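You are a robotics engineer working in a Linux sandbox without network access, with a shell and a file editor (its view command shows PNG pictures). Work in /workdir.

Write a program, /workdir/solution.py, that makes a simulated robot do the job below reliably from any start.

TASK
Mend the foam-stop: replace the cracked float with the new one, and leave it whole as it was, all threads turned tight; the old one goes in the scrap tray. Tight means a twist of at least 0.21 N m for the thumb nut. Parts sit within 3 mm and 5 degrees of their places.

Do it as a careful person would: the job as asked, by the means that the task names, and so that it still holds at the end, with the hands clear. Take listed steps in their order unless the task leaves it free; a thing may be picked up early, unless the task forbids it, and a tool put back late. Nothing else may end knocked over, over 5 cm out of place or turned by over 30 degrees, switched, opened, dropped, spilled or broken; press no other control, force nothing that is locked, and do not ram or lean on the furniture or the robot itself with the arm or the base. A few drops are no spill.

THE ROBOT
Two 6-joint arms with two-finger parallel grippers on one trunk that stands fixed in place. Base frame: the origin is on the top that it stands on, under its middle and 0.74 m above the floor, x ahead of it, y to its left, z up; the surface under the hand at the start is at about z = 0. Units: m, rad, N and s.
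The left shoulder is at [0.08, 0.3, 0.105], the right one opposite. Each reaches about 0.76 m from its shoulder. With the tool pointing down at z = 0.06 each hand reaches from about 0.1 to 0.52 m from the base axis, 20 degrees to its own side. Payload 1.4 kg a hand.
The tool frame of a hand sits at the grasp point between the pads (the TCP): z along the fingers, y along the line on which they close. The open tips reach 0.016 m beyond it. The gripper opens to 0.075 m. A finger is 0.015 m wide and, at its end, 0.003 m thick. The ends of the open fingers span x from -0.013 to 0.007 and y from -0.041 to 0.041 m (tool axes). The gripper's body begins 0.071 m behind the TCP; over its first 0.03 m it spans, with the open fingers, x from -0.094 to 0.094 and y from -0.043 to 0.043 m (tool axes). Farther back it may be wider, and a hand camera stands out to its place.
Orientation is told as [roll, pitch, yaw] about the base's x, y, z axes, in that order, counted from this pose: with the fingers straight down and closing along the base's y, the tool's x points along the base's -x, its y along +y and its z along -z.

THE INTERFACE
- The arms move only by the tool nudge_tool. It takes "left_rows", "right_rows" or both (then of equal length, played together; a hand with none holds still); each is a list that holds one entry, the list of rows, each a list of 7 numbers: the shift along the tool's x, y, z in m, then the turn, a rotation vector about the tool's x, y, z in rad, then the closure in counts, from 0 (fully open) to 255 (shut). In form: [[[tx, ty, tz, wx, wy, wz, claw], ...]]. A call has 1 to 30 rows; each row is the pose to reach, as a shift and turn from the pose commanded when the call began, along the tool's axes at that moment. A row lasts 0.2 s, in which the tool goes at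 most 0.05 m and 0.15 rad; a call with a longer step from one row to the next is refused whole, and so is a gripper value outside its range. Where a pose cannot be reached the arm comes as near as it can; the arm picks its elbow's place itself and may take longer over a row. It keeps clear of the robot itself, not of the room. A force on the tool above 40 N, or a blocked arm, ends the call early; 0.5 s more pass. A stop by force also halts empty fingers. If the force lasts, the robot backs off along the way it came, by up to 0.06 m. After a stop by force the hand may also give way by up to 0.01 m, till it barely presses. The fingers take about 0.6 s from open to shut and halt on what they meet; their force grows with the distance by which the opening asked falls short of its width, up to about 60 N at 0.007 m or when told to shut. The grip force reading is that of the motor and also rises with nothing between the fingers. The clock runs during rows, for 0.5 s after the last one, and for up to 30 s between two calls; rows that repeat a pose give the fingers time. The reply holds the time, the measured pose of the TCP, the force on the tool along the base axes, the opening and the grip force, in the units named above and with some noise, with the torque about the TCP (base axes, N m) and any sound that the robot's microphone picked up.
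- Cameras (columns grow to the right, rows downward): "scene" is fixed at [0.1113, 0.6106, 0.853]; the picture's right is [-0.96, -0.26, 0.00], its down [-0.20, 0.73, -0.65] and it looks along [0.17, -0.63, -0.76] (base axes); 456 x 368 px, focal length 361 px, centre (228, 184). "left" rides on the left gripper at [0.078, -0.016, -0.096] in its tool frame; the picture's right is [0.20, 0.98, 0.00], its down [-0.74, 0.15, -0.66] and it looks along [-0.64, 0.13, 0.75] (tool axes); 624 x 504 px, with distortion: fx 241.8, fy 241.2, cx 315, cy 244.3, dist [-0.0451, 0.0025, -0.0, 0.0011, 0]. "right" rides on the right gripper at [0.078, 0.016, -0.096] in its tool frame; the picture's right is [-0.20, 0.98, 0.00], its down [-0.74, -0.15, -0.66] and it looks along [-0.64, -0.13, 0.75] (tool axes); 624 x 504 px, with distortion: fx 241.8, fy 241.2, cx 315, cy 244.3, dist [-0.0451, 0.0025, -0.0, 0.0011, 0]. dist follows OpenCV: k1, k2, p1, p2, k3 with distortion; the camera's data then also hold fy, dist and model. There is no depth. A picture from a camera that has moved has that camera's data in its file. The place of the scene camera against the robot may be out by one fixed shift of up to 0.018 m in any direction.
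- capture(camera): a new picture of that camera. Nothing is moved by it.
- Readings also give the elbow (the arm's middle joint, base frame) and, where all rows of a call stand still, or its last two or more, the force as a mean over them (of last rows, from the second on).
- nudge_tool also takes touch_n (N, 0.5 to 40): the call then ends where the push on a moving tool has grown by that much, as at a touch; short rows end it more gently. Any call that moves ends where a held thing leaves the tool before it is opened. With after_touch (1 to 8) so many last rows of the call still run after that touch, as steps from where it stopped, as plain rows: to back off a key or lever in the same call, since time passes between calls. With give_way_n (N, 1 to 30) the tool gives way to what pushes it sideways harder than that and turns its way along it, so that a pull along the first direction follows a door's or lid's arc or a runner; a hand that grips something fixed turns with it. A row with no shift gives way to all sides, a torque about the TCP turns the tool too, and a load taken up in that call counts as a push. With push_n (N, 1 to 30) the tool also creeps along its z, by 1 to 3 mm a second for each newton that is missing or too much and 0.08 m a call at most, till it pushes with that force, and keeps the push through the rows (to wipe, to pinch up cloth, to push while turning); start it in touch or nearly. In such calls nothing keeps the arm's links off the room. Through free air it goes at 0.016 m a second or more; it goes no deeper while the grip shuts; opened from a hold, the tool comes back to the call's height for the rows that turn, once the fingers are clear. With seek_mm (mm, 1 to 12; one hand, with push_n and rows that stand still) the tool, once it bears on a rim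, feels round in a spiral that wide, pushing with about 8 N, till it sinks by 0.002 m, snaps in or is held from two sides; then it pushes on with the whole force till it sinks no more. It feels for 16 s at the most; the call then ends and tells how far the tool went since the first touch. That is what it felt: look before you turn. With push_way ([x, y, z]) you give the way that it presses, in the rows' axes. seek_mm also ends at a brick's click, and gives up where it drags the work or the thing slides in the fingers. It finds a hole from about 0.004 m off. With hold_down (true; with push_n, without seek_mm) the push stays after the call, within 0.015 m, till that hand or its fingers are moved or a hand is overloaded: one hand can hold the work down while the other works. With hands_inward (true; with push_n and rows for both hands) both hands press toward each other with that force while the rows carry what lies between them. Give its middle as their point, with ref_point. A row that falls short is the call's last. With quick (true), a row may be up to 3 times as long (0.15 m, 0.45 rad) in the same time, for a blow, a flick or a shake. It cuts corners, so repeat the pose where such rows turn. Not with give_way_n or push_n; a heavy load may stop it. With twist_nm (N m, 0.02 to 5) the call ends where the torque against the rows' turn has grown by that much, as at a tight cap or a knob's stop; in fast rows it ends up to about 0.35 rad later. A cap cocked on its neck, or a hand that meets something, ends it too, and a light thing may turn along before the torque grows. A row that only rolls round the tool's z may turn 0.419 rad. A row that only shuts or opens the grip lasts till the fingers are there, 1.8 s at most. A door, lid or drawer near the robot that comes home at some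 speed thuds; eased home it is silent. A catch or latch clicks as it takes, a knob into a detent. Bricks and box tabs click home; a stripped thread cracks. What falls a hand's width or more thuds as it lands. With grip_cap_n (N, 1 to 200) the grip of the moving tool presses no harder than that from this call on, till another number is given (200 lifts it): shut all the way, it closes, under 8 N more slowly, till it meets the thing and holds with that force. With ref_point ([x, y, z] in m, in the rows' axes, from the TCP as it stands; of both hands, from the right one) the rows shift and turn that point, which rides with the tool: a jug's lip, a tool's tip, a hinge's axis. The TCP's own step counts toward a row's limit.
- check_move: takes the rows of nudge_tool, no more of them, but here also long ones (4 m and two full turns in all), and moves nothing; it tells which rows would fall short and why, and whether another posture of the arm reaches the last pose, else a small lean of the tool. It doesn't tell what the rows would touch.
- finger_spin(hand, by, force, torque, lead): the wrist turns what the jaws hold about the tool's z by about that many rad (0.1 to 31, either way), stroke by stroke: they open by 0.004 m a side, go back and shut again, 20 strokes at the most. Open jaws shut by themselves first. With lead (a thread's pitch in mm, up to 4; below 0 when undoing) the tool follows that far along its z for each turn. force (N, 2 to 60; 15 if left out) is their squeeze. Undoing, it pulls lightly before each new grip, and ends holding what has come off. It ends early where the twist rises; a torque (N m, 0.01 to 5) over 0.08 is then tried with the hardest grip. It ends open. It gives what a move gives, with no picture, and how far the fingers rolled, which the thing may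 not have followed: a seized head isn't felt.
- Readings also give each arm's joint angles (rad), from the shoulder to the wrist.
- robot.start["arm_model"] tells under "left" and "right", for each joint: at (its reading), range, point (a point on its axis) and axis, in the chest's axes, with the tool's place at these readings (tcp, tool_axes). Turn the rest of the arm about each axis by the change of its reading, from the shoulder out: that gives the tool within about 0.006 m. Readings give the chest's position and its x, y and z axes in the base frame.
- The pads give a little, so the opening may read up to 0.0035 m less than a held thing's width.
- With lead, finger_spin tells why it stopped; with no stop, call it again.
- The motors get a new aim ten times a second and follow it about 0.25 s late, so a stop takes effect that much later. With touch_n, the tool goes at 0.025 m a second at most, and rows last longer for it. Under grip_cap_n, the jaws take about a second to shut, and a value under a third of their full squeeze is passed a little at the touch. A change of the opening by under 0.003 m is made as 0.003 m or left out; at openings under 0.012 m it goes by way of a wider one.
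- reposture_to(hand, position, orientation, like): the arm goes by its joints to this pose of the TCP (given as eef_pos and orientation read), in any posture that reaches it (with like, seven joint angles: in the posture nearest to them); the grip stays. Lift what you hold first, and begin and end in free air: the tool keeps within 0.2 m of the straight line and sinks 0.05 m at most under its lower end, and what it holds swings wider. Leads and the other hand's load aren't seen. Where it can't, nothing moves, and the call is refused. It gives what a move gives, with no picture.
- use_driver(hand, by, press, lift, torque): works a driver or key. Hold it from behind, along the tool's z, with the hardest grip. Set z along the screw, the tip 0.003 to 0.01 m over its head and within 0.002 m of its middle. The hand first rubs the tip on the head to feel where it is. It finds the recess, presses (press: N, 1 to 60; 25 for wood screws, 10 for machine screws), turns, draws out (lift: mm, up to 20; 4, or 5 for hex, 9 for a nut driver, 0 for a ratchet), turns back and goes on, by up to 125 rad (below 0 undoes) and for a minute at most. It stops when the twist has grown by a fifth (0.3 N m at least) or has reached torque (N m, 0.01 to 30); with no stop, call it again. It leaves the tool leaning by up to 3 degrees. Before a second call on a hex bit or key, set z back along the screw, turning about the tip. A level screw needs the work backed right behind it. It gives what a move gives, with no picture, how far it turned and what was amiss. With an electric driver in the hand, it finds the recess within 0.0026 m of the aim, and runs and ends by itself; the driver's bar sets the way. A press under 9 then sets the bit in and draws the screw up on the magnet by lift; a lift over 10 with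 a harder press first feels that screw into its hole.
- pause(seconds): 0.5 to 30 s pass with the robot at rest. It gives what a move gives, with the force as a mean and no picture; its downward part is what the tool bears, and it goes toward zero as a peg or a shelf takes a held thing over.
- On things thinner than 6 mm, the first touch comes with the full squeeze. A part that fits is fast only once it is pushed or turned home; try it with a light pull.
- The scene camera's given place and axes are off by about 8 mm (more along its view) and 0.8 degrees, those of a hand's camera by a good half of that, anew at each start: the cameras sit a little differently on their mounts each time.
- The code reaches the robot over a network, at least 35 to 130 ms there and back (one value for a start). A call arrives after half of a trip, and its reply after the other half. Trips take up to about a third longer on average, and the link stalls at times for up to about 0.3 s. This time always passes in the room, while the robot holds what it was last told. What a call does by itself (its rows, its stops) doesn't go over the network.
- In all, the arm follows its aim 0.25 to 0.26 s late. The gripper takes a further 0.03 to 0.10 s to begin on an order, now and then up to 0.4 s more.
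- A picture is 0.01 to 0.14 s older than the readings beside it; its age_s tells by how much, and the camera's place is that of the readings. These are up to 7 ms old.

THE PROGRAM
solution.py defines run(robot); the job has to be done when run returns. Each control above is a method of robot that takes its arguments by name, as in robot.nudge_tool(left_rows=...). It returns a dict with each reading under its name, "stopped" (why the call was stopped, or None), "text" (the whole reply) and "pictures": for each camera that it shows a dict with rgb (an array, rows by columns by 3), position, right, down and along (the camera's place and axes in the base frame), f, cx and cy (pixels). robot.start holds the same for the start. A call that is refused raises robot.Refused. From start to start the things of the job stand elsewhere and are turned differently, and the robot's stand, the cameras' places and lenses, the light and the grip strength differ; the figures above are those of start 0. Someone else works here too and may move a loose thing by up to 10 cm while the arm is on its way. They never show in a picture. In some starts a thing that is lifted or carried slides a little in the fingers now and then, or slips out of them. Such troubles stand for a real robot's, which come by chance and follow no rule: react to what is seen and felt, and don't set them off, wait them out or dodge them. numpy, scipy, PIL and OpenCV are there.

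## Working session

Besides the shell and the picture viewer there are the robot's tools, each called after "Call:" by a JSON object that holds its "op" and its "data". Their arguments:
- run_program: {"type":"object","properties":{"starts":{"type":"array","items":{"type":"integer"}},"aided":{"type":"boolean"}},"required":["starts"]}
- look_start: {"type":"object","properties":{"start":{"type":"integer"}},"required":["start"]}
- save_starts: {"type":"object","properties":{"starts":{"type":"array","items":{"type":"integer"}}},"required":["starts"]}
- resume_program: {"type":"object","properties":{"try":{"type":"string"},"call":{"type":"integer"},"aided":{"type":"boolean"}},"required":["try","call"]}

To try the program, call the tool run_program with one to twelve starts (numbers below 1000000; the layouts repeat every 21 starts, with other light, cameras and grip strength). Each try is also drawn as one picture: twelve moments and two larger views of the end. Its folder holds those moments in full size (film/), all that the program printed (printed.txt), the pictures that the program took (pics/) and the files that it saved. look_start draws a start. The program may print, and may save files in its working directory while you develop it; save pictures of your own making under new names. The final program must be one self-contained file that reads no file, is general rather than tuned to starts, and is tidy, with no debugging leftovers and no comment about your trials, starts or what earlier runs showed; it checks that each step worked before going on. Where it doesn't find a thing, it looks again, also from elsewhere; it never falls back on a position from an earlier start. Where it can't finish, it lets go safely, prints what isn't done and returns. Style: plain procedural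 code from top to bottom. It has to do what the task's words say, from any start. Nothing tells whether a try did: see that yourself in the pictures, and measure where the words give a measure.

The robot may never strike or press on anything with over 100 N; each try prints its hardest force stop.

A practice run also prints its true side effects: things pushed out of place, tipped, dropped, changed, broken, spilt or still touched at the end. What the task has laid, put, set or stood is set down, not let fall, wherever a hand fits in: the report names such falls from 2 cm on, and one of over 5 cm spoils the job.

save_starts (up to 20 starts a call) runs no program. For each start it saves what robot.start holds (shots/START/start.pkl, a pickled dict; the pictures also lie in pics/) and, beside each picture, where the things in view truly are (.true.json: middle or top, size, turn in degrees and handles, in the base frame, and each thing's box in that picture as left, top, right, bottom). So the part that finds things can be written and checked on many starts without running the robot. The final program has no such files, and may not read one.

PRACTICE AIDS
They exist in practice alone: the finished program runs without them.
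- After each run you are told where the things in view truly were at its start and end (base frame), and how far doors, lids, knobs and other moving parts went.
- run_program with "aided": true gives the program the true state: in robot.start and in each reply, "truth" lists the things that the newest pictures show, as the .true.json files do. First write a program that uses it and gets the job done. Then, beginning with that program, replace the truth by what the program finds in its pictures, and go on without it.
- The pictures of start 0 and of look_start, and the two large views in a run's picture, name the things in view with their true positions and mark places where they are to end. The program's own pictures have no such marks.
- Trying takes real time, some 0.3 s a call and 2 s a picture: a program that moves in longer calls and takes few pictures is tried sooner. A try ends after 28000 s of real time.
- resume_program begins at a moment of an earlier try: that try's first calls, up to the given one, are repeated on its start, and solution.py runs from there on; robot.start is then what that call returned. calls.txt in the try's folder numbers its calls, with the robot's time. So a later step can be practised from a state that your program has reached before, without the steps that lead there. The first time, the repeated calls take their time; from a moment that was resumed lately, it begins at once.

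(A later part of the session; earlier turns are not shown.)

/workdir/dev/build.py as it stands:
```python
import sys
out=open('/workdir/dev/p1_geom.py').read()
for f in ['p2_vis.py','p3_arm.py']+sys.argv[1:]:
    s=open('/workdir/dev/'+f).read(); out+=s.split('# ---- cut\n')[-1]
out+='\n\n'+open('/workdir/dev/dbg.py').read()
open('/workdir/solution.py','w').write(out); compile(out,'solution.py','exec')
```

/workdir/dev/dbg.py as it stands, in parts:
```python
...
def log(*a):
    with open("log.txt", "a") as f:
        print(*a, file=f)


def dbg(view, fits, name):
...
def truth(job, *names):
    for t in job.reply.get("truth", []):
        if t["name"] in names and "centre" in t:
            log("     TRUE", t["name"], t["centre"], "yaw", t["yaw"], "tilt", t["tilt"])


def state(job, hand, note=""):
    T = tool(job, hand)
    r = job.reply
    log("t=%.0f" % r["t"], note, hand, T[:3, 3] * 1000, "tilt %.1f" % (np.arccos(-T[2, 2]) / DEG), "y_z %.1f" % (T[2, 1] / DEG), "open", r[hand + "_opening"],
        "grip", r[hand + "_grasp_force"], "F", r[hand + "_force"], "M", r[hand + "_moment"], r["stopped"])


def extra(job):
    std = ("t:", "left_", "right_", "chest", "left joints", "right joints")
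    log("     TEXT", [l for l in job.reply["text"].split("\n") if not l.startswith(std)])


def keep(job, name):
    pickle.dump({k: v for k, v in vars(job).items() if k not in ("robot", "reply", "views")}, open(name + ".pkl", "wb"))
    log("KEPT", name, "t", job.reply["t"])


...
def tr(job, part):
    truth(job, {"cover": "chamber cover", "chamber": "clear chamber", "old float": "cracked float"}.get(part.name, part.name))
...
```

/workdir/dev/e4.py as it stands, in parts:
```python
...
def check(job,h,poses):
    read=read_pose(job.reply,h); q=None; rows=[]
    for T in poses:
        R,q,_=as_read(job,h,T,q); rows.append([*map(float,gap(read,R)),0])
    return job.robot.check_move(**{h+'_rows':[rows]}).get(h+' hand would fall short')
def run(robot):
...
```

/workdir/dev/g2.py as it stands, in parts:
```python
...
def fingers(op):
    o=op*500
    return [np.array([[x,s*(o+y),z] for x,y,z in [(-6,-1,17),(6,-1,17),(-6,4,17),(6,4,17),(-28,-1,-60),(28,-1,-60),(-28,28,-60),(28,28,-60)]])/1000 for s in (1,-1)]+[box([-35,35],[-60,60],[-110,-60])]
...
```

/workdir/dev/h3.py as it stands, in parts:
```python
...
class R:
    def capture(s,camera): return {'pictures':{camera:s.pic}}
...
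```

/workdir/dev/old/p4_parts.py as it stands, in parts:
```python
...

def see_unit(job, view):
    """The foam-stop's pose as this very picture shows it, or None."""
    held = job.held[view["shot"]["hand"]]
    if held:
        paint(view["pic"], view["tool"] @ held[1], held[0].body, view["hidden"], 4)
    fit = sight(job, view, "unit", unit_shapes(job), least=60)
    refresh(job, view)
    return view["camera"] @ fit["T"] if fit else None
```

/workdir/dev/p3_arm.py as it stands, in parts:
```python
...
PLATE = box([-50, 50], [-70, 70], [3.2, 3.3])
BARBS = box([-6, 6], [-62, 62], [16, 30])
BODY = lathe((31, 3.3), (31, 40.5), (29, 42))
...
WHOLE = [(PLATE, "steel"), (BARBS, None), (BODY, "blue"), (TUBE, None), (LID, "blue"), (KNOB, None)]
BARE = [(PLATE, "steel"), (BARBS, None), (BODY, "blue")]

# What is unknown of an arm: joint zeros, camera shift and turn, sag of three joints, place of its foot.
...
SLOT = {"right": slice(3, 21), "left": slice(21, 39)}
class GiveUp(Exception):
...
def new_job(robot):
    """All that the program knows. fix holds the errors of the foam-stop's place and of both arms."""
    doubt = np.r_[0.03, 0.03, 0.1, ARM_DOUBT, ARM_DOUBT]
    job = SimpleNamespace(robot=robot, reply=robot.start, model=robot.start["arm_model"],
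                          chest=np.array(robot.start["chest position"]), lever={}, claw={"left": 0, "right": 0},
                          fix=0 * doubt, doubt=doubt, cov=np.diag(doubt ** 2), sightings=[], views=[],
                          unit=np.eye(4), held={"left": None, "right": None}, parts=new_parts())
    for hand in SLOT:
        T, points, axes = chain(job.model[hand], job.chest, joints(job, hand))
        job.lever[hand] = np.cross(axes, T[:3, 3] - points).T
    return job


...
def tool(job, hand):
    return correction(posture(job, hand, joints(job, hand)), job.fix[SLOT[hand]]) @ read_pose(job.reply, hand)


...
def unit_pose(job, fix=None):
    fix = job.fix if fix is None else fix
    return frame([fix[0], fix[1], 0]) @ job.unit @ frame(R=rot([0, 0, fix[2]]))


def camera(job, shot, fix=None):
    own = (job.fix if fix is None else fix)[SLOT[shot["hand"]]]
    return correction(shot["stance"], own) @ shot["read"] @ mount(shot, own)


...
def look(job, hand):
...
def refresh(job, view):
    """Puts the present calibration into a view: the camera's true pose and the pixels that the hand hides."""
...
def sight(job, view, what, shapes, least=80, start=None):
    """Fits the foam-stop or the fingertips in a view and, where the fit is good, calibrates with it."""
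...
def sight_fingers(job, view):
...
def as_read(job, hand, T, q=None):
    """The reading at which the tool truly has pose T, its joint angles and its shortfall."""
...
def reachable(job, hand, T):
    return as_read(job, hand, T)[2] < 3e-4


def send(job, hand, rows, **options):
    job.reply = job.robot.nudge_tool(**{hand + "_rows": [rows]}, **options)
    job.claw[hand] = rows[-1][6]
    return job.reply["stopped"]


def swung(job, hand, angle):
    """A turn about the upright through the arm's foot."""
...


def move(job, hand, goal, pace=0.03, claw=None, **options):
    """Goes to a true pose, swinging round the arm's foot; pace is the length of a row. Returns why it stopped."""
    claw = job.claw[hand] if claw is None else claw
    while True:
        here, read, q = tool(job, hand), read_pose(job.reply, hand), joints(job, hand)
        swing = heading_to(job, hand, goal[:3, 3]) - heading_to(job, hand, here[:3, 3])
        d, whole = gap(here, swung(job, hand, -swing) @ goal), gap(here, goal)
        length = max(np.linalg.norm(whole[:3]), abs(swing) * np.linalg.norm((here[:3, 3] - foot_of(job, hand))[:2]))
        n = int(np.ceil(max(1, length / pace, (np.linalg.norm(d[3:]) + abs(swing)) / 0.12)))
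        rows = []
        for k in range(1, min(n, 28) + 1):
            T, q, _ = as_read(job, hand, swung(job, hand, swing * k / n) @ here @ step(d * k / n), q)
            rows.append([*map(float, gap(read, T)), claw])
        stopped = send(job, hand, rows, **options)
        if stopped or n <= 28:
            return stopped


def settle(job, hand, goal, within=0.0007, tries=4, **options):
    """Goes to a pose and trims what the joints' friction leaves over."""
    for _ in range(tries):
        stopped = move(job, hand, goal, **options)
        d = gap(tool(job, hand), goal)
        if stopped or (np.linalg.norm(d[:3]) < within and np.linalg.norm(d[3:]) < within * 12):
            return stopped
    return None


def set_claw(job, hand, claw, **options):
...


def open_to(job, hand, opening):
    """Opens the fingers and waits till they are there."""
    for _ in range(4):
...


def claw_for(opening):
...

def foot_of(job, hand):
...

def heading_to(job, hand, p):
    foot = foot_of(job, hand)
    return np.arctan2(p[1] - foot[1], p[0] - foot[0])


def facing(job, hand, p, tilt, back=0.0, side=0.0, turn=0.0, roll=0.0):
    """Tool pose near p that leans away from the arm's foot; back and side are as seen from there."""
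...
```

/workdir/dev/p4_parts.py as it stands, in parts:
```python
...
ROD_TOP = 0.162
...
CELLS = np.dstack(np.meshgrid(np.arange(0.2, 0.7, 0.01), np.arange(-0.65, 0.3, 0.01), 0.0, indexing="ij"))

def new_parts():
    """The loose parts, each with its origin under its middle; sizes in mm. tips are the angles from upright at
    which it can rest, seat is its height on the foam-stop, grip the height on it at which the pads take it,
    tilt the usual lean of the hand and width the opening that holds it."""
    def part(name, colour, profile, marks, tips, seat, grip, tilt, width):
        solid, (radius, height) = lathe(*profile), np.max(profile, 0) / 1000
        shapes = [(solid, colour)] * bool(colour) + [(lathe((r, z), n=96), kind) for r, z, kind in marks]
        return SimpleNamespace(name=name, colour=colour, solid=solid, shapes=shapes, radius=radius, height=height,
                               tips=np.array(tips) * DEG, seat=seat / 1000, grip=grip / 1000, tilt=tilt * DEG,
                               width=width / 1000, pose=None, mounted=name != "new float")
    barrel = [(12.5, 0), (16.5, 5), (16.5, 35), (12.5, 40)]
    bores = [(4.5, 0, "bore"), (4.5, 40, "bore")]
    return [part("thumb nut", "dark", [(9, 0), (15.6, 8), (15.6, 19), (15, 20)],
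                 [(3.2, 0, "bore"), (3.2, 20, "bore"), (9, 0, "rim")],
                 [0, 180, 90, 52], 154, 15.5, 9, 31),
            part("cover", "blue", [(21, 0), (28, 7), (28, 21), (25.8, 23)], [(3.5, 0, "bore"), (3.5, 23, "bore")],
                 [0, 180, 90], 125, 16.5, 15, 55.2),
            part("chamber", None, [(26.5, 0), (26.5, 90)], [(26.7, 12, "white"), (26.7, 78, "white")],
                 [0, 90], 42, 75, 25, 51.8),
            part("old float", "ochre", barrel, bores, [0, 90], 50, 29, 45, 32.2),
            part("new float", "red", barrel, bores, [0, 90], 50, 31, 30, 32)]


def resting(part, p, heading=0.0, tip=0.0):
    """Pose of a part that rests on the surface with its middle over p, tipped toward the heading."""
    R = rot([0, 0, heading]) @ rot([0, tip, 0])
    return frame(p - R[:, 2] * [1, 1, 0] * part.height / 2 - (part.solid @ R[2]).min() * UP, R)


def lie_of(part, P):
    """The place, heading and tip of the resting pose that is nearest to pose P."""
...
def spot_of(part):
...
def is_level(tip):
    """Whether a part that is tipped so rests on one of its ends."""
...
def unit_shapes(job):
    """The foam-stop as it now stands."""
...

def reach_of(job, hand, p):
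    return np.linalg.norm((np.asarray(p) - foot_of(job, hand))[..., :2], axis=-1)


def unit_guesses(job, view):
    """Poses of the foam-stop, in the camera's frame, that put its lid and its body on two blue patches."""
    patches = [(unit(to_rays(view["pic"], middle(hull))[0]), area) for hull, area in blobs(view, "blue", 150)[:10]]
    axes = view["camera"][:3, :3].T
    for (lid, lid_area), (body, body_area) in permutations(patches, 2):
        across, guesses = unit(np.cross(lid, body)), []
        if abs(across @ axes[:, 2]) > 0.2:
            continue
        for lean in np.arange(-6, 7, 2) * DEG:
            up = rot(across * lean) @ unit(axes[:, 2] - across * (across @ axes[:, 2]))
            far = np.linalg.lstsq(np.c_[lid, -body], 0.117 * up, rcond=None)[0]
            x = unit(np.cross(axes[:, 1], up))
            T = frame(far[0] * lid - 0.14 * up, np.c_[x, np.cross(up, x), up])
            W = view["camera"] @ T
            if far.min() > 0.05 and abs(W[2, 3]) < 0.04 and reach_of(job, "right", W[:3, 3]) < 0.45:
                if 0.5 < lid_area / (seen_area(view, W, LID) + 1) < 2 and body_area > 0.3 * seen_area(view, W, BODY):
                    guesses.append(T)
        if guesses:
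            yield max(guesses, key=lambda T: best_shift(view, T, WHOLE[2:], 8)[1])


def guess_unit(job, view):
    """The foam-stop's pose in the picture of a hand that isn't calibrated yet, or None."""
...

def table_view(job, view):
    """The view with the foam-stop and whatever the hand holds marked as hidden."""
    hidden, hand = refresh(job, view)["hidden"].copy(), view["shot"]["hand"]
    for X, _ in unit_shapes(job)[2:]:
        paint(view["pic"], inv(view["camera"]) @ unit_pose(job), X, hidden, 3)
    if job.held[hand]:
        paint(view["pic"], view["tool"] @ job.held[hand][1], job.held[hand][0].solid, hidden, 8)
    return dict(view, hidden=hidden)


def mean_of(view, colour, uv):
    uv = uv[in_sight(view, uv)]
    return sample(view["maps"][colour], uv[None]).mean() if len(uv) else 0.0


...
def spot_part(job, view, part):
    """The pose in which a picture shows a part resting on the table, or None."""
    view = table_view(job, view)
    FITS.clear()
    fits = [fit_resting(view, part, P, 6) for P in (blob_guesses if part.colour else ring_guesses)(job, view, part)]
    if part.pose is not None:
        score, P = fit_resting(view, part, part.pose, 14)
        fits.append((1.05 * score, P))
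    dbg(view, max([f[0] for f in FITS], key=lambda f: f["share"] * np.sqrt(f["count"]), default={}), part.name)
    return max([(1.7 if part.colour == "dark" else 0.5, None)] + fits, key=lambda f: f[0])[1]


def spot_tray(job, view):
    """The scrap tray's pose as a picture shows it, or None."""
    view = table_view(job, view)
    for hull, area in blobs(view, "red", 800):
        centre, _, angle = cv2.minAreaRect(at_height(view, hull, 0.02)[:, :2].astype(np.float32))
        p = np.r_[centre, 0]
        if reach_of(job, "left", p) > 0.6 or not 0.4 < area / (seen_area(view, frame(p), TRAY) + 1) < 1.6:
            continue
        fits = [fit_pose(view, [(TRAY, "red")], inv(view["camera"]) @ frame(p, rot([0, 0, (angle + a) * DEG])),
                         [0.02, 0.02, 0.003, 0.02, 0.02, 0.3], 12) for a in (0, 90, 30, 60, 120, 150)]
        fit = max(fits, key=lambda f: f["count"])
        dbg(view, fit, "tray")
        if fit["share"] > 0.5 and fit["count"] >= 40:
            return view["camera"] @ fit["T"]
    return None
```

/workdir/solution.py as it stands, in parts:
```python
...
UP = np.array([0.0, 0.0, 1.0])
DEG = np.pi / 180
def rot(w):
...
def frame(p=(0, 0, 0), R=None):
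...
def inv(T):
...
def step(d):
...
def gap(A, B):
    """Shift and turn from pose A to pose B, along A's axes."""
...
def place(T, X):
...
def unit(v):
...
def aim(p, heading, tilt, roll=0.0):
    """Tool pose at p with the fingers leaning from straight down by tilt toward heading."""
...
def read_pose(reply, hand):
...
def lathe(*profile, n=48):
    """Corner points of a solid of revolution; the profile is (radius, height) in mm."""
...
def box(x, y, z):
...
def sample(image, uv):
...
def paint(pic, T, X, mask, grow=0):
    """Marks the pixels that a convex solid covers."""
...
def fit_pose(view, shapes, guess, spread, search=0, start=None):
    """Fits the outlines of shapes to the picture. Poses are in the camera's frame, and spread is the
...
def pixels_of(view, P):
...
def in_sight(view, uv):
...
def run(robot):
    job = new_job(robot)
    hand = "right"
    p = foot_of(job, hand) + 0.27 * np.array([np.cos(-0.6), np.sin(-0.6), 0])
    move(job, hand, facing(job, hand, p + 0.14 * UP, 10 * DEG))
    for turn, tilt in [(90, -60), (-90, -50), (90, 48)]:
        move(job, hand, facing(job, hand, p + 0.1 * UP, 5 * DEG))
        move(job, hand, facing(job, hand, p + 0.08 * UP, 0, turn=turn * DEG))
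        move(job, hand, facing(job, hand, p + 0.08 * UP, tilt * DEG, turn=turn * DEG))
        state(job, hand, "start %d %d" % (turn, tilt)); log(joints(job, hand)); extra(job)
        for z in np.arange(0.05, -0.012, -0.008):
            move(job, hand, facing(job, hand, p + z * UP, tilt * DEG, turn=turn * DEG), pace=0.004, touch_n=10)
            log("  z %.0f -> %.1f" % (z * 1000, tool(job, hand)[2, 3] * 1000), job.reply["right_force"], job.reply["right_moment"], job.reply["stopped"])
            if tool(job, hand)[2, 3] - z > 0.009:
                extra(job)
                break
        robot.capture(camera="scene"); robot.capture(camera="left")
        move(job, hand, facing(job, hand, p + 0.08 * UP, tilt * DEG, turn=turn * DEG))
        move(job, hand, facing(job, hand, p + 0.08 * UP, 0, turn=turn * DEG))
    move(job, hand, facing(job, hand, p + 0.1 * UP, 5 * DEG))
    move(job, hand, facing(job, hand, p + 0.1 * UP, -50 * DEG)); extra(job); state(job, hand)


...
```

```bash
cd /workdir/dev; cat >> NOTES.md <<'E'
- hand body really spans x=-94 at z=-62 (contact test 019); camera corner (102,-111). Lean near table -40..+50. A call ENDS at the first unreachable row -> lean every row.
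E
python3 - <<'E'
s=open('p3_arm.py').read()
a=s.index("def move("); b=s.index("def settle(")
s=s[:a]+'''def path(job, hand, start, goal, pace):
    """Poses from one pose to another, at most pace apart, that swing round the arm's foot."""
    swing = heading_to(job, hand, goal[:3, 3]) - heading_to(job, hand, start[:3, 3])
    d = gap(start, swung(job, hand, -swing) @ goal)
    length = max(np.linalg.norm(gap(start, goal)[:3]), abs(swing) * reach_of(job, hand, start[:3, 3]))
    n = int(np.ceil(max(1, length / pace, (np.linalg.norm(d[3:]) + abs(swing)) / 0.12)))
    return [swung(job, hand, swing * k / n) @ start @ step(d * k / n) for k in range(1, n + 1)]


def rows_to(job, hand, poses, claw=None):
    read, q, rows = read_pose(job.reply, hand), None, []
    for T in poses:
        T, q, _ = as_read(job, hand, T, q)
        rows.append([*map(float, gap(read, T)), job.claw[hand] if claw is None else claw])
    return rows


def move(job, hand, goal, pace=0.03, claw=None, **options):
    """Goes to a true pose; pace is the length of a row. Returns why it stopped."""
    for _ in range(6):
        poses = path(job, hand, tool(job, hand), goal, pace)
        stopped = send(job, hand, rows_to(job, hand, poses[:28], claw), **options)
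        if stopped or len(poses) <= 28:
            break
    return stopped


'''+s[b:]
s=s.replace('''def heading_to(''','''def reach_of(job, hand, p):
    return np.linalg.norm((np.asarray(p) - foot_of(job, hand))[..., :2], axis=-1)


def heading_to(''')
s=s.replace('''unit=np.eye(4), held={"left": None, "right": None}, parts=new_parts())''',
'''unit=np.eye(4), held={"left": None, "right": None}, parts=new_parts(), busy="right",
                          tray=None, undone=0.0, seen=False, bare=False, walls=np.zeros((0, 4)))''')
s=s.replace('BARE = [(PLATE, "steel"), (BARBS, None), (BODY, "blue")]\n','')
open('p3_arm.py','w').write(s)
s=open('p4_parts.py').read()
a=s.index("def reach_of"); b=s.index("def unit_guesses"); s=s[:a]+s[b:]
a=s.index("def new_parts"); b=s.index("def resting")
s=s[:a]+'''def new_parts():
    """The loose parts, each with its origin under its middle; sizes in mm. tips are the angles from upright at
    which it can rest, seat is its height on the foam-stop, grips the heights on it at which the pads take it
    when it is upright and when it isn't, tilt the usual lean of the hand, width the opening that holds it and
    aside the heading of the right arm at which it is put down."""
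    def part(name, colour, profile, marks, tips, seat, grips, tilt, width, aside):
        solid, (radius, height) = lathe(*profile), np.max(profile, 0) / 1000
        shapes = [(solid, colour)] * bool(colour) + [(lathe((r, z), n=96), kind) for r, z, kind in marks]
        return SimpleNamespace(name=name, colour=colour, solid=solid, shapes=shapes, radius=radius, height=height,
                               tips=np.array(tips) * DEG, seat=seat / 1000, grips=np.array(grips) / 1000,
                               tilt=tilt * DEG, width=width / 1000, aside=aside * DEG, pose=None,
                               mounted=name != "new float")
    barrel = [(12.5, 0), (16.5, 5), (16.5, 35), (12.5, 40)]
    bores = [(4.5, 0, "bore"), (4.5, 40, "bore")]
    return [part("thumb nut", "dark", [(9, 0), (15.6, 8), (15.6, 19), (15, 20)],
                 [(3.2, 0, "bore"), (3.2, 20, "bore"), (9, 0, "rim")], [0, 180, 90, 52], 154, (15.5, 13), 9, 31, -58),
            part("cover", "blue", [(21, 0), (28, 7), (28, 21), (25.8, 23)], [(3.5, 0, "bore"), (3.5, 23, "bore")],
                 [0, 180, 90], 125, (16.5, 13), 15, 55.2, -32),
            part("chamber", None, [(26.5, 0), (26.5, 90)], [(26.7, 12, "white"), (26.7, 78, "white")],
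                 [0, 90], 42, (75, 60), 25, 51.8, -5),
            part("old float", "ochre", barrel, bores, [0, 90], 50, (29, 25), 45, 32.2, -5),
            part("new float", "red", barrel, bores, [0, 90], 50, (31, 25), 30, 32, -5)]


'''+s[b:]
a=s.index("def table_view"); b=s.index("def mean_of")
s=s[:a]+'''def see_unit(job, view):
    """The foam-stop's pose as this very picture shows it, or else as it is known."""
    held = job.held[view["shot"]["hand"]]
    if held:
        paint(view["pic"], view["tool"] @ held[1], held[0].solid, view["hidden"], 4)
    fit = sight(job, view, "unit", unit_shapes(job), least=60)
    refresh(job, view)
    return view["camera"] @ fit["T"] if fit else unit_pose(job)


def see_held(job, hand, view):
    """Fits the held part in the hand's picture and notes how it lies in the fingers."""
    part, _, taken = job.held[hand]
    fits = [fit_pose(view, part.shapes, view["tool"] @ taken, [0.003, 0.0005, 0.004, 0.01, turn, 1e-4], 16)
            for turn in (0.015, 0.08)]
    fit = fits[int(fits[1]["share"] > fits[0]["share"] + 0.1)]
    dbg(view, fit, "held " + part.name)
    log("     in hand", [(round(f["share"], 2), gap(taken, inv(view["tool"]) @ f["T"]) * [1e3, 1e3, 1e3, 57.3, 57.3, 57.3]) for f in fits])
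    if fit["share"] > 0.5 and fit["count"] >= 25:
        job.held[hand] = (part, inv(view["tool"]) @ fit["T"], taken)


def table_view(job, view):
    """The view with the foam-stop and whatever the hand holds marked as hidden, and its plate as table."""
    hidden, held = refresh(job, view)["hidden"].copy(), job.held[view["shot"]["hand"]]
    U = inv(view["camera"]) @ unit_pose(job)
    for X, _ in unit_shapes(job)[1:]:
        paint(view["pic"], U, X, hidden, 3)
    if held:
        paint(view["pic"], view["tool"] @ held[1], held[0].solid, hidden, 8)
    wood = paint(view["pic"], U, PLATE, view["maps"]["wood"].copy(), 2)
    return dict(view, hidden=hidden, maps=dict(view["maps"], wood=wood))


def map_walls(job, view):
    """Notes where the table is covered by something large, and takes that for a wall which leans away."""
    view = table_view(job, view)
    uv = pixels_of(view, CELLS)
    seen, square = in_sight(view, uv), np.ones((7, 7), np.uint8)
    bare = np.uint8(seen & (sample(view["maps"]["wood"], uv) > 0.5))
    job.seen, job.bare = job.seen | seen, job.bare | (cv2.morphologyEx(bare, cv2.MORPH_OPEN, square[:3, :3]) > 0)
    wall = cv2.morphologyEx(np.uint8(job.seen & ~job.bare), cv2.MORPH_OPEN, square) > 0
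    tops = np.minimum(0.022 * np.cumsum(wall, 0), 0.27)
    job.walls = np.dstack([CELLS[..., :2], np.full(wall.shape, 0.01), tops])[:, ::2][wall[:, ::2]]


def is_bare(job, view, p, radius):
    """Whether the table shows nothing but its own colour round p."""
    view, grid = table_view(job, view), np.linspace(-1, 1, 21)
    uv = pixels_of(view, p + radius * np.array([[x, y, 0] for x in grid for y in grid if x * x + y * y <= 1]))
    log("     bare", p * 1000, in_sight(view, uv).mean(), mean_of(view, "wood", uv), mean_of(view, "red", uv), mean_of(view, "ochre", uv))
    return in_sight(view, uv).mean() > 0.3 and mean_of(view, "wood", uv) > 0.95 and mean_of(view, "red", uv) < 0.3


'''+s[b:]
s=s.replace("fits.append((1.05 * score, P))","fits.append((score + 0.5 * (P is not None), P))")
open('p4_parts.py','w').write(s)
E
cat > p5_job.py <<'E'
from p4_parts import *
# ---- cut

CARRY = ROD_TOP + 0.012
PAD = 0.005
ROOM = 0.026
NUT_SEAT = 0.148
THREAD_TURNS = 6.0
STROKE = 1.9
LEAST_TWIST = 0.21
WANTED_TWIST = 0.36
OTHER = {"left": "right", "right": "left"}
BETWEEN_HANDS = np.array([0.3, 0.03, 0.0])

# Views that calibrate an arm on the foam-stop: height, tilt, distance back and roll of the hand.
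VIEWS = {"right": [(0.21, 22, 0.05, 0), (0.15, 30, 0.08, 0), (0.14, 8, 0.07, -30), (0.2, 15, 0.03, 40),
                   (0.195, 10, 0, -40), (0.195, 10, 0, 0)],
         "left": [(0.19, 15, 0.15, 0), (0.15, 30, 0.11, 25), (0.15, 30, 0.11, -25)]}

# Places from which a hand looks over the table: heading and reach.
LOOKOUTS = {"right": [(h, 0.18) for h in (95, 60, 20, -20, -60, -100)] + [(h, 0.29) for h in (65, 10, -30, -70)],
            "left": [(h, 0.19) for h in (-95, -60, -20, 20, 60)] + [(h, 0.29) for h in (-45, -5, 35)]}

# Points all over the gripper's body, its camera and the wrist, in the tool's frame.
PALM = np.concatenate([box(np.linspace(x0, x1, 2 + (x1 - x0) // 25), np.linspace(-y, y, 2 + y // 14), [z])
                       for z, x0, x1, y in [(-64, -94, 30, 45), (-70, -25, 20, 70), (-85, 30, 70, 45),
                                            (-110, -94, 102, 45), (-160, -90, 0, 40), (-210, -90, 0, 40)]])


class Lost(Exception):
    """The part in hand has left the fingers."""


def check_held(job, hand):
    if job.held[hand] and abs(job.reply[hand + "_opening"] - job.held[hand][0].width) > 0.005:
        state(job, hand, "LOST " + job.held[hand][0].name)
        extra(job)
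        raise Lost


def hand_points(opening):
    o = min(opening, 0.075) * 500
    return np.concatenate([PALM] + [box([x0, x1], [-o - y, -o, o, o + y], [z])
                                    for z, x0, x1, y in [(16, -9, 6, 3), (-8, -14, 7, 8), (-35, -19, 12, 18)]])


def posts(job, skip=None):
    """Upright cylinders round the foam-stop and the parts on the table: x, y, radius and top."""
    U = unit_pose(job)
    found = [(U[:3, 3], 0.032, 0.05), (U[:3, 3], 0.004, ROD_TOP)]
    found += [(place(U, [0, y, 0]), 0.01, 0.032) for y in (-0.055, -0.04, 0.04, 0.055)]
    for part in job.parts:
        if part.mounted:
            found.append((U[:3, 3], part.radius, part.seat + part.height))
        elif part.pose is not None and part is not skip:
            top = place(part.pose, part.solid)[:, 2].max()
            found += [(place(part.pose, k * part.height * UP), part.radius, top) for k in (0.2, 0.5, 0.8)]
    return np.array([[p[0], p[1], r, top] for p, r, top in found])


def clearance(P, things):
    """How far the points stay from the cylinders."""
    aside = np.linalg.norm(P[:, None, :2] - things[:, :2], axis=2) - things[:, 2]
    return np.maximum(aside, P[:, 2:] - things[:, 3]).min(initial=1.0)


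def lift_over(P, things):
    """How much higher the points have to be to pass over the cylinders."""
    near = np.linalg.norm(P[:, None, :2] - things[:, :2], axis=2) < things[:, 2] + 0.02
    return (things[:, 3] + 0.012 - P[:, 2:])[near].max(initial=-1.0)


def leaned(job, hand, T):
    """The pose, leaned away from the arm's foot as far as the wrist needs to reach it."""
    across = unit(np.cross(T[:3, 3] - foot_of(job, hand), UP))
    for lean in np.arange(0, 50, 2) * DEG:
        L = frame(T[:3, 3], rot(across * lean) @ T[:3, :3])
        if reachable(job, hand, frame(0.001 * UP) @ L):
            return L
    return T


def raised(T, z):
    return frame([0, 0, z - T[2, 3]]) @ T


def polar(job, hand, heading, reach, z=0.0):
    return foot_of(job, hand) + [reach * np.cos(heading), reach * np.sin(heading), z]


def wrap(angle, whole=2 * np.pi):
    return (angle + whole / 2) % whole - whole / 2


def route(job, hand, goal):
    """Poses that lead over everything on the table to the goal. The right hand carries a part as low as it can."""
    here, held = tool(job, hand), job.held[hand]
    low = held and hand == "right"
    X = np.r_[hand_points(held[0].width), place(held[1], held[0].solid[::4])] if held else hand_points(0.075)
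    way, things, heights = [here] + path(job, hand, here, goal, 0.02), posts(job), []
    for T in way:
        P = place(T, X)
        lifts = [(0.025 if low else 0.1) - P[:, 2].min(), lift_over(P, things), -1.0 if low else 0.0,
                 min(lift_over(P[::3], job.walls), 0.2 - T[2, 3])]
        heights.append(T[2, 3] + max(lifts))
    heights = np.max([heights, heights[1:] + heights[-1:], heights[:1] + heights[:-1]], 0)
    heights = np.minimum(np.maximum.accumulate(heights), np.maximum.accumulate(heights[::-1])[::-1])
    poses = [here]
    for stop in [raised(T, z) for T, z in zip(way, heights) if len(way) > 2] + [goal]:
        if np.linalg.norm(gap(poses[-1], stop) * [1, 1, 1, 0.1, 0.1, 0.1]) > 0.004 or stop is goal:
            poses += path(job, hand, poses[-1], stop, 0.026)
    poses = [here] + [leaned(job, hand, T) for T in poses[1:]]
    return [T for a, b in zip(poses, poses[1:]) for T in path(job, hand, a, b, 0.035)]


def arrived(job, hand, goal):
    check_held(job, hand)
    return np.linalg.norm(gap(tool(job, hand), goal)[:3]) < 0.012


def go(job, hand, goal, **options):
    """Moves straight through free air and makes sure that the hand got there with what it holds."""
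    for _ in range(3):
        move(job, hand, leaned(job, hand, goal), **options)
        if arrived(job, hand, goal):
            return
        state(job, hand, "SHORT of %s" % (goal[:3, 3] * 1000))
        extra(job)
    raise GiveUp("the %s hand can't get to where it has to go" % hand)


def travel(job, hand, goal, claw=None):
    """Goes over the things on the table to the goal, once the other hand is out of the way."""
    if job.busy != hand:
        park(job, job.busy)
        job.busy = hand
    for _ in range(3):
        poses = route(job, hand, goal)
        for first in range(0, len(poses), 28):
            send(job, hand, rows_to(job, hand, poses[first:first + 28], claw))
            last = poses[:first + 28][-1]
            if not arrived(job, hand, last) or np.linalg.norm(gap(tool(job, hand), last)[3:]) > 0.025:
                break
        if arrived(job, hand, goal):
            return
        state(job, hand, "TRAVEL SHORT of %s" % (goal[:3, 3] * 1000))
        extra(job)
    raise GiveUp("the %s hand can't get to where it has to go" % hand)


def park(job, hand):
    travel(job, hand, facing(job, hand, polar(job, hand, -0.6 if hand == "right" else 0.0, 0.24, 0.2), 18 * DEG))


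def feel(job, hand, goal, near=0.003):
    """Goes up or down gently till the hand is near the goal or is held back; returns the height still to go."""
    for _ in range(5):
        before = tool(job, hand)[2, 3]
        move(job, hand, goal, pace=0.005, touch_n=6)
        state(job, hand, "feel %.1f" % (goal[2, 3] * 1000))
        check_held(job, hand)
        now = tool(job, hand)[2, 3]
        if abs(goal[2, 3] - now) < near or abs(now - before) < 0.003:
            break
    return abs(goal[2, 3] - now)


def survey(job, hand):
    view = look(job, hand)
    map_walls(job, view)
    return view


def lookout_pose(job, hand, heading, reach):
    return facing(job, hand, polar(job, hand, heading * DEG, reach, 0.21), 16 * DEG)


def lookout(job, hand, heading, reach):
    travel(job, hand, lookout_pose(job, hand, heading, reach))
    return survey(job, hand)


def find_unit(job):
    """Looks round for the foam-stop with the right hand's camera."""
    for heading, reach in [(25, 0.19), (50, 0.19), (0, 0.19), (35, 0.15), (-30, 0.19), (30, 0.25), (-60, 0.19)]:
        go(job, "right", lookout_pose(job, "right", heading, reach))
        view = look(job, "right")
        sight_fingers(job, view)
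        T = guess_unit(job, view)
        if T is not None:
            U = view["camera"] @ T
            job.unit = frame([U[0, 3], U[1, 3], 0], rot([0, 0, np.arctan2(U[1, 0], U[0, 0])]))
            if sight(job, view, "unit", WHOLE, start=T):
                return
    raise GiveUp("the foam-stop wasn't found")


def learn_arm(job, hand):
    """Looks at the foam-stop from several sides to learn where this hand truly is."""
    good, job.busy = 0, hand
    for z, tilt, back, roll in VIEWS[hand] * 2:
        go(job, hand, facing(job, hand, unit_pose(job)[:3, 3] + z * UP, tilt * DEG, back, roll=roll * DEG))
        view = look(job, hand)
        sight_fingers(job, view)
        good += sight(job, view, "unit", WHOLE, least=60) is not None
        if good == len(VIEWS[hand]):
            break
    log(hand, 'unit', unit_pose(job)[:3, 3] * 1000, 'dq', job.fix[SLOT[hand]][:6] / DEG, 'cam', job.fix[SLOT[hand]][6:9] * 1000)
    if good < 3:
        raise GiveUp("the %s hand's camera can't make out the foam-stop" % hand)
    for view in job.views:
        map_walls(job, view)


def search(job, part, near, views=()):
    """Looks for a part on the table, in the given pictures and then from the lookouts that are nearest to a place."""
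    def distance(lookout):
        hand, heading, reach = lookout
        return np.linalg.norm(polar(job, hand, heading * DEG, reach + 0.06) - near) + 0.15 * (hand != job.busy)
    lookouts = sorted([(hand, *where) for hand in LOOKOUTS for where in LOOKOUTS[hand]], key=distance)
    for view in list(views) + lookouts:
        P = spot_part(job, view if isinstance(view, dict) else lookout(job, *view), part)
        if P is not None:
            part.pose = P
            log("  found", part.name, lie_of(part, P)[0] * 1000, np.array(lie_of(part, P)[1:]) / DEG)
            tr(job, part)
            return True
    return False


def find_part(job, part, near, views=()):
    if not search(job, part, near, views):
        raise GiveUp("the %s wasn't found" % part.name)


def find_tray(job):
    for heading, reach in [(0, 0.24), (-25, 0.26), (25, 0.26), (0, 0.32), (50, 0.26), (0, 0.18), (-45, 0.2)]:
        job.tray = spot_tray(job, lookout(job, "left", heading, reach))
        if job.tray is not None:
            return
    raise GiveUp("the scrap tray wasn't found")


def upright(job, hand, p):
    """Pose of an upright part at p, with its x along the hand's heading."""
    return frame(p, rot([0, 0, heading_to(job, hand, p)]))


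def grip_pose(part, P, heading, tilt, depth=PAD, turning=False):
    """Tool pose that has the part at pose P between its pads, this far beyond the TCP."""
    return aim(place(P, part.grips[int(turning)] * UP), heading, tilt) @ frame(-depth * UP)


def holding(job, hand, P):
    """Tool pose at which the part in the hand has pose P."""
    return P @ inv(job.held[hand][1])


def carrying(job, hand, p):
    return holding(job, hand, upright(job, hand, p))


def held_pose(job, hand):
    return tool(job, hand) @ job.held[hand][1]


def take_hold(job, hand, part, P):
    """Notes that the fingers hold the part that has pose P."""
    G = inv(tool(job, hand)) @ P
    G[1, 3] = 0
    job.held[hand], part.pose, part.mounted = (part, G, G), None, False


def grasp(job, hand, part, P):
    """Shuts the fingers on a part that has pose P; tells whether they hold it."""
    opening = set_claw(job, hand, 255, grip_cap_n=25)
    state(job, hand, "shut on " + part.name)
    if abs(opening - part.width) > 0.004:
        open_to(job, hand, part.width + ROOM)
        return False
    take_hold(job, hand, part, P)
    return True


def release(job, hand):
    part, job.held[hand] = job.held[hand][0], None
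    open_to(job, hand, part.width + 0.018)


def can_reach(job, hand, poses):
    """Whether the arm gets to these poses without running into itself."""
    if not all(reachable(job, hand, T) for T in poses):
        return False
    return not job.robot.check_move(**{hand + "_rows": [rows_to(job, hand, poses)]}).get(hand + " hand would fall short")


def can_visit(job, hand, T):
    """Whether the hand can come down to a pose on the table, with a little to spare."""
    inward = unit(foot_of(job, hand) - T[:3, 3] * [1, 1, 0]) * 0.008
    above = facing(job, hand, raised(T, 0.16)[:3, 3], 16 * DEG)
    return reachable(job, hand, frame(0.012 * UP) @ T) and can_reach(
        job, hand, [leaned(job, hand, pose) for pose in (above, raised(T, max(0.125, T[2, 3])))] + [frame(inward) @ T])


def over_table(T):
    """How far the fingertips and the gripper's body stay above the table."""
    heights = place(T, hand_points(0.05))[:, 2]
    return min(heights[len(PALM):].min(), heights[:len(PALM)].min() - 0.003)


def ways_to_take(job, hand, part, wanted):
    """Cost, heading, tip and tilt for each way to take a part from the table, and the tip that the part is to
    get. wanted tells that this is the hand which is to have it; the right hand has to have it upright."""
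    p, heading, tip = lie_of(part, part.pose)
    radial = heading_to(job, hand, p)
    if is_level(tip):
        sides = [(radial + turn, sign * tip) for turn in np.arange(-120, 121, 15) * DEG for sign in (1, -1)[:1 + (tip > 1)]]
    else:
        sides = [(heading, tip), (heading + np.pi, -tip)] + [(heading, -tip), (heading + np.pi, tip)] * (len(part.tips) == 2)
    for heading, tip in sides:
        turn = abs(wrap(heading - radial))
        if turn > 125 * DEG:
            continue
        if wanted and hand == "right" and tip == 0:
            yield turn, heading, tip, part.tilt, None
        elif wanted and hand == "right":
            after = np.sign(tip) * np.pi / 2 * (abs(tip) > 2)
            for tilt in np.arange(-52, 61, 4) * DEG:
                if -52 * DEG <= tilt + tip - after <= 60 * DEG:
                    yield 3 + 0.3 * turn + 0.3 * max(abs(tilt), abs(tilt + tip - after)), heading, tip, tilt, after
        for tilt in np.array([10, 0, 25, -15, 40]) * DEG:
            yield 6 + 0.5 * turn + 2 * abs(tilt - 8 * DEG), heading, tip, tilt, None if wanted and hand == "left" else tip


def choose_grip(job, hand, part, wanted):
    """The best way to take a part from the table: its pose, the tool's pose and the tip that it is to get."""
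    p, things, X, choices = spot_of(part), posts(job, part), hand_points(part.width + ROOM), []
    for cost, heading, tip, tilt, after in ways_to_take(job, hand, part, wanted):
        P = resting(part, p, heading, tip)
        then = resting(part, p, heading, tip if after is None else after) @ inv(P)
        for depth in np.arange(PAD, 0.0125, 0.001):
            T = grip_pose(part, P, heading, tilt, depth, turning=tip != 0)
            above = min(over_table(T), over_table(then @ T))
            if above > (0.004 if after not in (None, tip) else 0.002):
                break
        room, wall = clearance(place(T, X), things), clearance(place(T, X), job.walls)
        if above > 0 and room > -0.004:
            cost += 150 * max(0, 0.02 - room) + 1000 * max(0, -room) + 60 * np.clip(0.01 - wall, 0, 0.1)
            choices.append((cost + 200 * max(0, 0.004 - above) + 30 * depth, P, T, after))
    choices = (c for c in sorted(choices, key=lambda c: c[0]) if can_visit(job, hand, c[2]))
    return next(choices, None)


def take_from_table(job, hand, part, P, T):
    """Takes a part that is thought to have pose P with the tool at T, after a close look; tells whether it worked."""
    travel(job, hand, frame(0.04 * UP) @ T, claw=claw_for(part.width + ROOM))
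    view = survey(job, hand)
    before, seen = lie_of(part, part.pose), spot_part(job, view, part)
    if seen is None:
        log("  not seen", part.name)
        find_part(job, part, before[0])
        return False
    part.pose = seen
    p, heading, tip = lie_of(part, seen)
    log("  seen", part.name, p * 1000, heading / DEG, tip / DEG)
    tr(job, part)
    turn = 0.0 if is_level(tip) else wrap(heading - before[1], np.pi * (1 + (len(part.tips) > 2)))
    if tip != before[2] or abs(turn) > 0.3 or np.linalg.norm(p - before[0]) > 0.02:
        return False
    P, T = (frame(p, rot(turn * UP)) @ frame(-before[0]) @ pose for pose in (P, T))
    settle(job, hand, leaned(job, hand, frame(0.025 * UP) @ T), within=0.003, tries=2)
    if feel(job, hand, T) > 0.007:
        return False
    settle(job, hand, T, within=0.0015, tries=2, touch_n=6)
    return grasp(job, hand, part, P)


def fetch(job, hand, part):
    """Gets a part from the table into this hand. One that has fallen over is stood up first, and one that this
    hand can't take is brought over by the other."""
    for _ in range(9):
        for taker in (hand, OTHER[hand]):
            choice = choose_grip(job, taker, part, taker == hand)
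            if choice:
                break
        else:
            raise GiveUp("the %s is where no hand can take it" % part.name)
        _, P, T, after = choice
        log("t=%.0f" % job.reply["t"], "GRIP", taker, part.name, "cost %.1f" % choice[0], "z", T[:3, 2], "at", T[:3, 3] * 1000, "after", after)
        if take_from_table(job, taker, part, P, T):
            if after is None:
                return
            put_down(job, taker, after, polar(job, hand, part.aside, 0.25) if taker == hand else BETWEEN_HANDS)
    raise GiveUp("the %s couldn't be picked up" % part.name)


def free_places(job, hand, tip, near):
    """Poses in which the held part can be put down with this tip and taken again, the nearest to a place first."""
    part, things = job.held[hand][0], posts(job)
    X, taken = hand_points(part.width + ROOM), [spot_of(o) for o in job.parts if o.pose is not None]
    taken += [p + 0.1 * unit(foot_of(job, "right") - p) for p in taken if part.height > 0.05]
    taken += [unit_pose(job)[:3, 3]]
    spots = [polar(job, "right", h * DEG, r) for h in range(-96, 70, 3) for r in np.arange(0.235, 0.45, 0.02)]
    for p in sorted(spots, key=lambda p: np.linalg.norm(p - near)):
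        if np.linalg.norm(p - taken, axis=1).min() < 0.1 or clearance(p[None], job.walls) < 0.05:
            continue
        for turn in (0, 45, -45, 90, -90) if is_level(tip) else (90, -90, 60, -60, 0):
            P = resting(part, p, heading_to(job, hand, p) + turn * DEG, tip)
            T = holding(job, hand, P)
            if clearance(place(T, X), np.r_[things, job.walls]) > 0.012 and can_visit(job, hand, T):
                yield P
                break


def set_down(job, hand, P):
    """Lowers the held part to pose P, till the surface takes it, and lets go."""
    part = job.held[hand][0]
    go(job, hand, frame(0.012 * UP) @ holding(job, hand, P), pace=0.015)
    if feel(job, hand, frame(-0.004 * UP) @ holding(job, hand, P), 0.0055) > 0.013:
        return False
    part.pose = resting(part, *lie_of(part, held_pose(job, hand)))
    release(job, hand)
    go(job, hand, frame(0.04 * UP) @ tool(job, hand), pace=0.015)
    return True


def put_down(job, hand, tip, near):
    """Sets the held part on a bare place of the table and sees where it stays."""
    part, blocked = job.held[hand][0], []
    for P in free_places(job, hand, tip, near):
        p = lie_of(part, P)[0]
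        if any(np.linalg.norm(p - other) < 0.05 for other in blocked):
            continue
        log("t=%.0f" % job.reply["t"], "PUT", part.name, p * 1000, "z", holding(job, hand, P)[:3, 2])
        travel(job, hand, frame(0.04 * UP) @ holding(job, hand, P))
        view = survey(job, hand)
        if (len(blocked) > 2 or is_bare(job, view, p, 0.045)) and set_down(job, hand, P):
            find_part(job, part, p, [survey(job, hand)])
            return
        blocked.append(p)
    raise GiveUp("there is no free place for the %s" % part.name)


def over_unit(job, hand, part):
    """Brings the open hand to the foam-stop; returns that one's pose as the hand's camera shows it from there."""
    z, back = (0.195, 0.0) if hand == "right" else (0.13, 0.06)
    above = facing(job, hand, unit_pose(job)[:3, 3] + z * UP, part.tilt, back)
    travel(job, hand, above, claw=claw_for(part.width + ROOM))
    return see_unit(job, look(job, hand))


def lift_off(job, hand, G):
    """Lifts the part that the hand holds at pose G clear of the rod; tells whether it came off."""
    part = job.held[hand][0]
    if feel(job, hand, leaned(job, hand, frame((CARRY - part.seat) * UP) @ G), 0.005) < 0.009:
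        tr(job, part)
        return True
    feel(job, hand, G)
    release(job, hand)
    part.mounted = True
    return False


def take_off(job, hand, part):
    """Takes a loose part off the foam-stop."""
    for _ in range(3):
        P = upright(job, hand, place(over_unit(job, hand, part), part.seat * UP))
        G = grip_pose(part, P, heading_to(job, hand, P[:3, 3]), part.tilt)
        move(job, hand, G, pace=0.012)
        settle(job, hand, G, within=0.001, tries=3)
        if grasp(job, hand, part, P) and lift_off(job, hand, G):
            return
    raise GiveUp("the %s doesn't come off" % part.name)


def is_seated(job, part, z):
    """Whether a picture shows the part on the foam-stop with its underside at height z."""
    for tilt, back in ((20, 0.03), (30, 0.07)):
        travel(job, job.busy, facing(job, job.busy, unit_pose(job)[:3, 3] + 0.195 * UP, tilt * DEG, back))
        view = look(job, job.busy)
        P = inv(view["camera"]) @ see_unit(job, view) @ frame(z * UP)
        fit = fit_pose(view, part.shapes, P, [7e-4, 7e-4, 0.005, 0.015, 0.015, 1e-4], 8)
        dbg(view, fit, "seated " + part.name)
        log("     seated", part.name, gap(P, fit["T"])[:3] * 1000)
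        tr(job, part)
        if fit["share"] > 0.45 and fit["count"] >= 20 and np.linalg.norm(gap(P, fit["T"])[:3]) < 0.003:
            return True
    return False


def thread_on(job, part):
    """Lowers the part in the right hand over the rod onto its seat and lets go."""
    hand = "right"
    mouth = 0.05 if part.name == "chamber" else ROD_TOP
    travel(job, hand, carrying(job, hand, place(unit_pose(job), CARRY * UP)))
    for miss in [(0, 0), (0, 0), (1.5, 0), (-1.5, 0), (0, 1.5), (0, -1.5), (3, 0), (-3, 0), (0, 3), (0, -3)]:
        go(job, hand, carrying(job, hand, place(unit_pose(job), max(mouth + 0.009, 0.1) * UP)), pace=0.012)
        view = look(job, hand)
        U = see_unit(job, view)
        see_held(job, hand, view)
        tr(job, part)
        U = frame(upright(job, hand, U[:3, 3])[:3, :3] @ [*miss, 0] / 1000) @ U
        for z in ([0.012] if mouth < 0.1 else []) + [0.005, 0.002, -0.002]:
            move(job, hand, carrying(job, hand, place(U, (mouth + z) * UP)), pace=0.005, touch_n=6)
            check_held(job, hand)
            log("     off", (held_pose(job, hand)[:3, 3] - place(U, (mouth + z) * UP)) * 1000, job.reply["stopped"])
        slack = 0.012 if part.name == "new float" else 0.0062
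        if feel(job, hand, carrying(job, hand, place(U, (part.seat - 0.002) * UP)), 0.0035) < slack:
            release(job, hand)
            part.mounted = True
            return
    raise GiveUp("the %s doesn't go onto the foam-stop" % part.name)


def nut_pose(job, up=0.0):
    """Tool pose round the nut's head, as upright as the arm allows."""
    p = unit_pose(job)[:3, 3] + (0.162 + up) * UP
    for tilt in np.arange(0, 10, 0.5) * DEG:
        G = facing(job, "right", p, tilt) @ frame(-PAD * UP)
        if reachable(job, "right", frame(0.001 * UP) @ G):
            return G
    raise GiveUp("the hand can't stand upright over the thumb nut")


def rolled(job, G):
    return gap(G, tool(job, "right"))[5]


def roll_to(job, G, roll, sink=0.0, **options):
    """Rolls the right hand to this angle from pose G; returns the turns made."""
    before = rolled(job, G)
    n = max(1, int(np.ceil(abs(roll - before) / 0.41)))
    rows = [[0, 0, sink * k / n, 0, 0, (roll - before) * k / n, job.claw["right"]] for k in range(1, n + 1)]
    send(job, "right", rows, **options)
    state(job, "right", "roll %.2f..%.2f" % (before, rolled(job, G)))
    return abs(rolled(job, G) - before) / (2 * np.pi)


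def regrip(job, G, roll, force):
    """Opens round the nut, rolls the wrist to this angle and grips again."""
    open_to(job, "right", 0.044)
    roll_to(job, G, roll)
    if np.linalg.norm(gap(G, tool(job, "right"))[:3]) > 0.0015:
        settle(job, "right", G @ frame(R=rot(rolled(job, G) * UP)), within=0.0012, tries=2)
    if abs(set_claw(job, "right", 255, grip_cap_n=force) - job.parts[0].width) > 0.004:
        raise GiveUp("the thumb nut isn't between the fingers")


def undo_nut(job, nut):
    """Undoes the thumb nut till it lifts off. Near the thread's end each stroke begins a little the other way,
    so that a nut which sits askew on the first thread drops into it."""
    over_unit(job, "right", nut)
    settle(job, "right", nut_pose(job), pace=0.012, claw=claw_for(0.044))
    for _ in range(26):
        G = nut_pose(job, 0.0005 * min(job.undone, THREAD_TURNS))
        if job.undone < THREAD_TURNS - 0.9:
            regrip(job, G, STROKE, 25 if job.undone else 60)
            job.undone += max(0.1, roll_to(job, G, -STROKE, -0.0006))
            continue
        regrip(job, G, 1.0, 25)
        roll_to(job, G, STROKE)
        roll_to(job, G, -STROKE, -0.0006)
        across = tool(job, "right")[:2, 1]
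        take_hold(job, "right", nut, frame(place(unit_pose(job), nut.seat * UP), rot(np.arctan2(-across[0], across[1]) * UP)))
        if lift_off(job, "right", G @ frame(R=rot(rolled(job, G) * UP))):
            return
    raise GiveUp("the thumb nut doesn't come off")


def twist(job):
    return -np.dot(job.reply["right_moment"], tool(job, "right")[:3, 2])


def tighten_nut(job):
    """Runs the thumb nut down and tightens it; returns the turns made and the twist that was felt."""
    G, turns, idle, most = nut_pose(job), 0.0, [0.04], 0.0
    settle(job, "right", G, pace=0.012)
    while turns < 2 * THREAD_TURNS:
        regrip(job, G, -STROKE, 20)
        turns += max(0.1, roll_to(job, G, STROKE, 0.0006, twist_nm=0.12))
        if not job.reply["stopped"] and (len(idle) < 4 or twist(job) < np.median(idle) + 0.12):
            idle.append(twist(job))
            continue
        regrip(job, G, -0.8, 200)
        for _ in range(16):
            send(job, "right", [[0, 0, 0, 0, 0, 0.08, 255]] * 3)
            felt = twist(job) - max(0.0, np.median(idle))
            log("     twist %.2f at %.2f" % (felt, rolled(job, G)))
            most = max(most, felt)
            if felt > WANTED_TWIST or felt < most - 0.15:
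                break
        if most > LEAST_TWIST + 0.07:
            break
    open_to(job, "right", 0.05)
    move(job, "right", G)
    return turns, most


def remove(job, part):
    """Takes a part off the foam-stop and puts it aside."""
    if part.mounted:
        undo_nut(job, part) if part.name == "thumb nut" else take_off(job, "right", part)
        put_down(job, "right", 0.0, polar(job, "right", part.aside, 0.235))


def in_tray(job, part):
    return part.pose is not None and (np.abs(place(inv(job.tray), spot_of(part))[:2]) < [0.058, 0.043]).all()


def over_tray(job, tip):
    """Brings the part in the left hand over the tray; returns the pose in which it is to rest there."""
    part = job.held["left"][0]
    for _ in range(5):
        p = job.tray[:3, 3] * [1, 1, 0]
        P = resting(part, p + 0.004 * UP, heading_to(job, "left", p), tip)
        travel(job, "left", frame(0.08 * UP + 0.03 * unit(foot_of(job, "left") - p)) @ holding(job, "left", P))
        job.tray = spot_tray(job, look(job, "left"))
        if job.tray is None:
            find_tray(job)
        elif np.linalg.norm(job.tray[:2, 3] - p[:2]) < 0.02:
            return frame(job.tray[:3, 3] * [1, 1, 0] - p) @ P
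    raise GiveUp("the scrap tray doesn't stay in sight")


def scrap(job, part):
    """Sets the old float into the scrap tray with the left hand."""
    for _ in range(4):
        if in_tray(job, part):
            return
        if not job.held["left"]:
            take_off(job, "left", part) if part.mounted else fetch(job, "left", part)
        G, z = job.held["left"][1], tool(job, "left")[2, :3]
        P = over_tray(job, np.arctan2(-z @ G[:3, 0], z @ G[:3, 2]))
        truth(job, "scrap tray")
        go(job, "left", frame(0.045 * UP) @ holding(job, "left", P))
        if set_down(job, "left", P):
            p = spot_of(part)
            view = lookout(job, "left", heading_to(job, "left", p) / DEG, min(0.32, reach_of(job, "left", p) - 0.06))
            job.tray = job.tray if (seen := spot_tray(job, view)) is None else seen
            find_part(job, part, p, [view])
    raise GiveUp("the old float doesn't stay in the scrap tray")


def refit(job, part):
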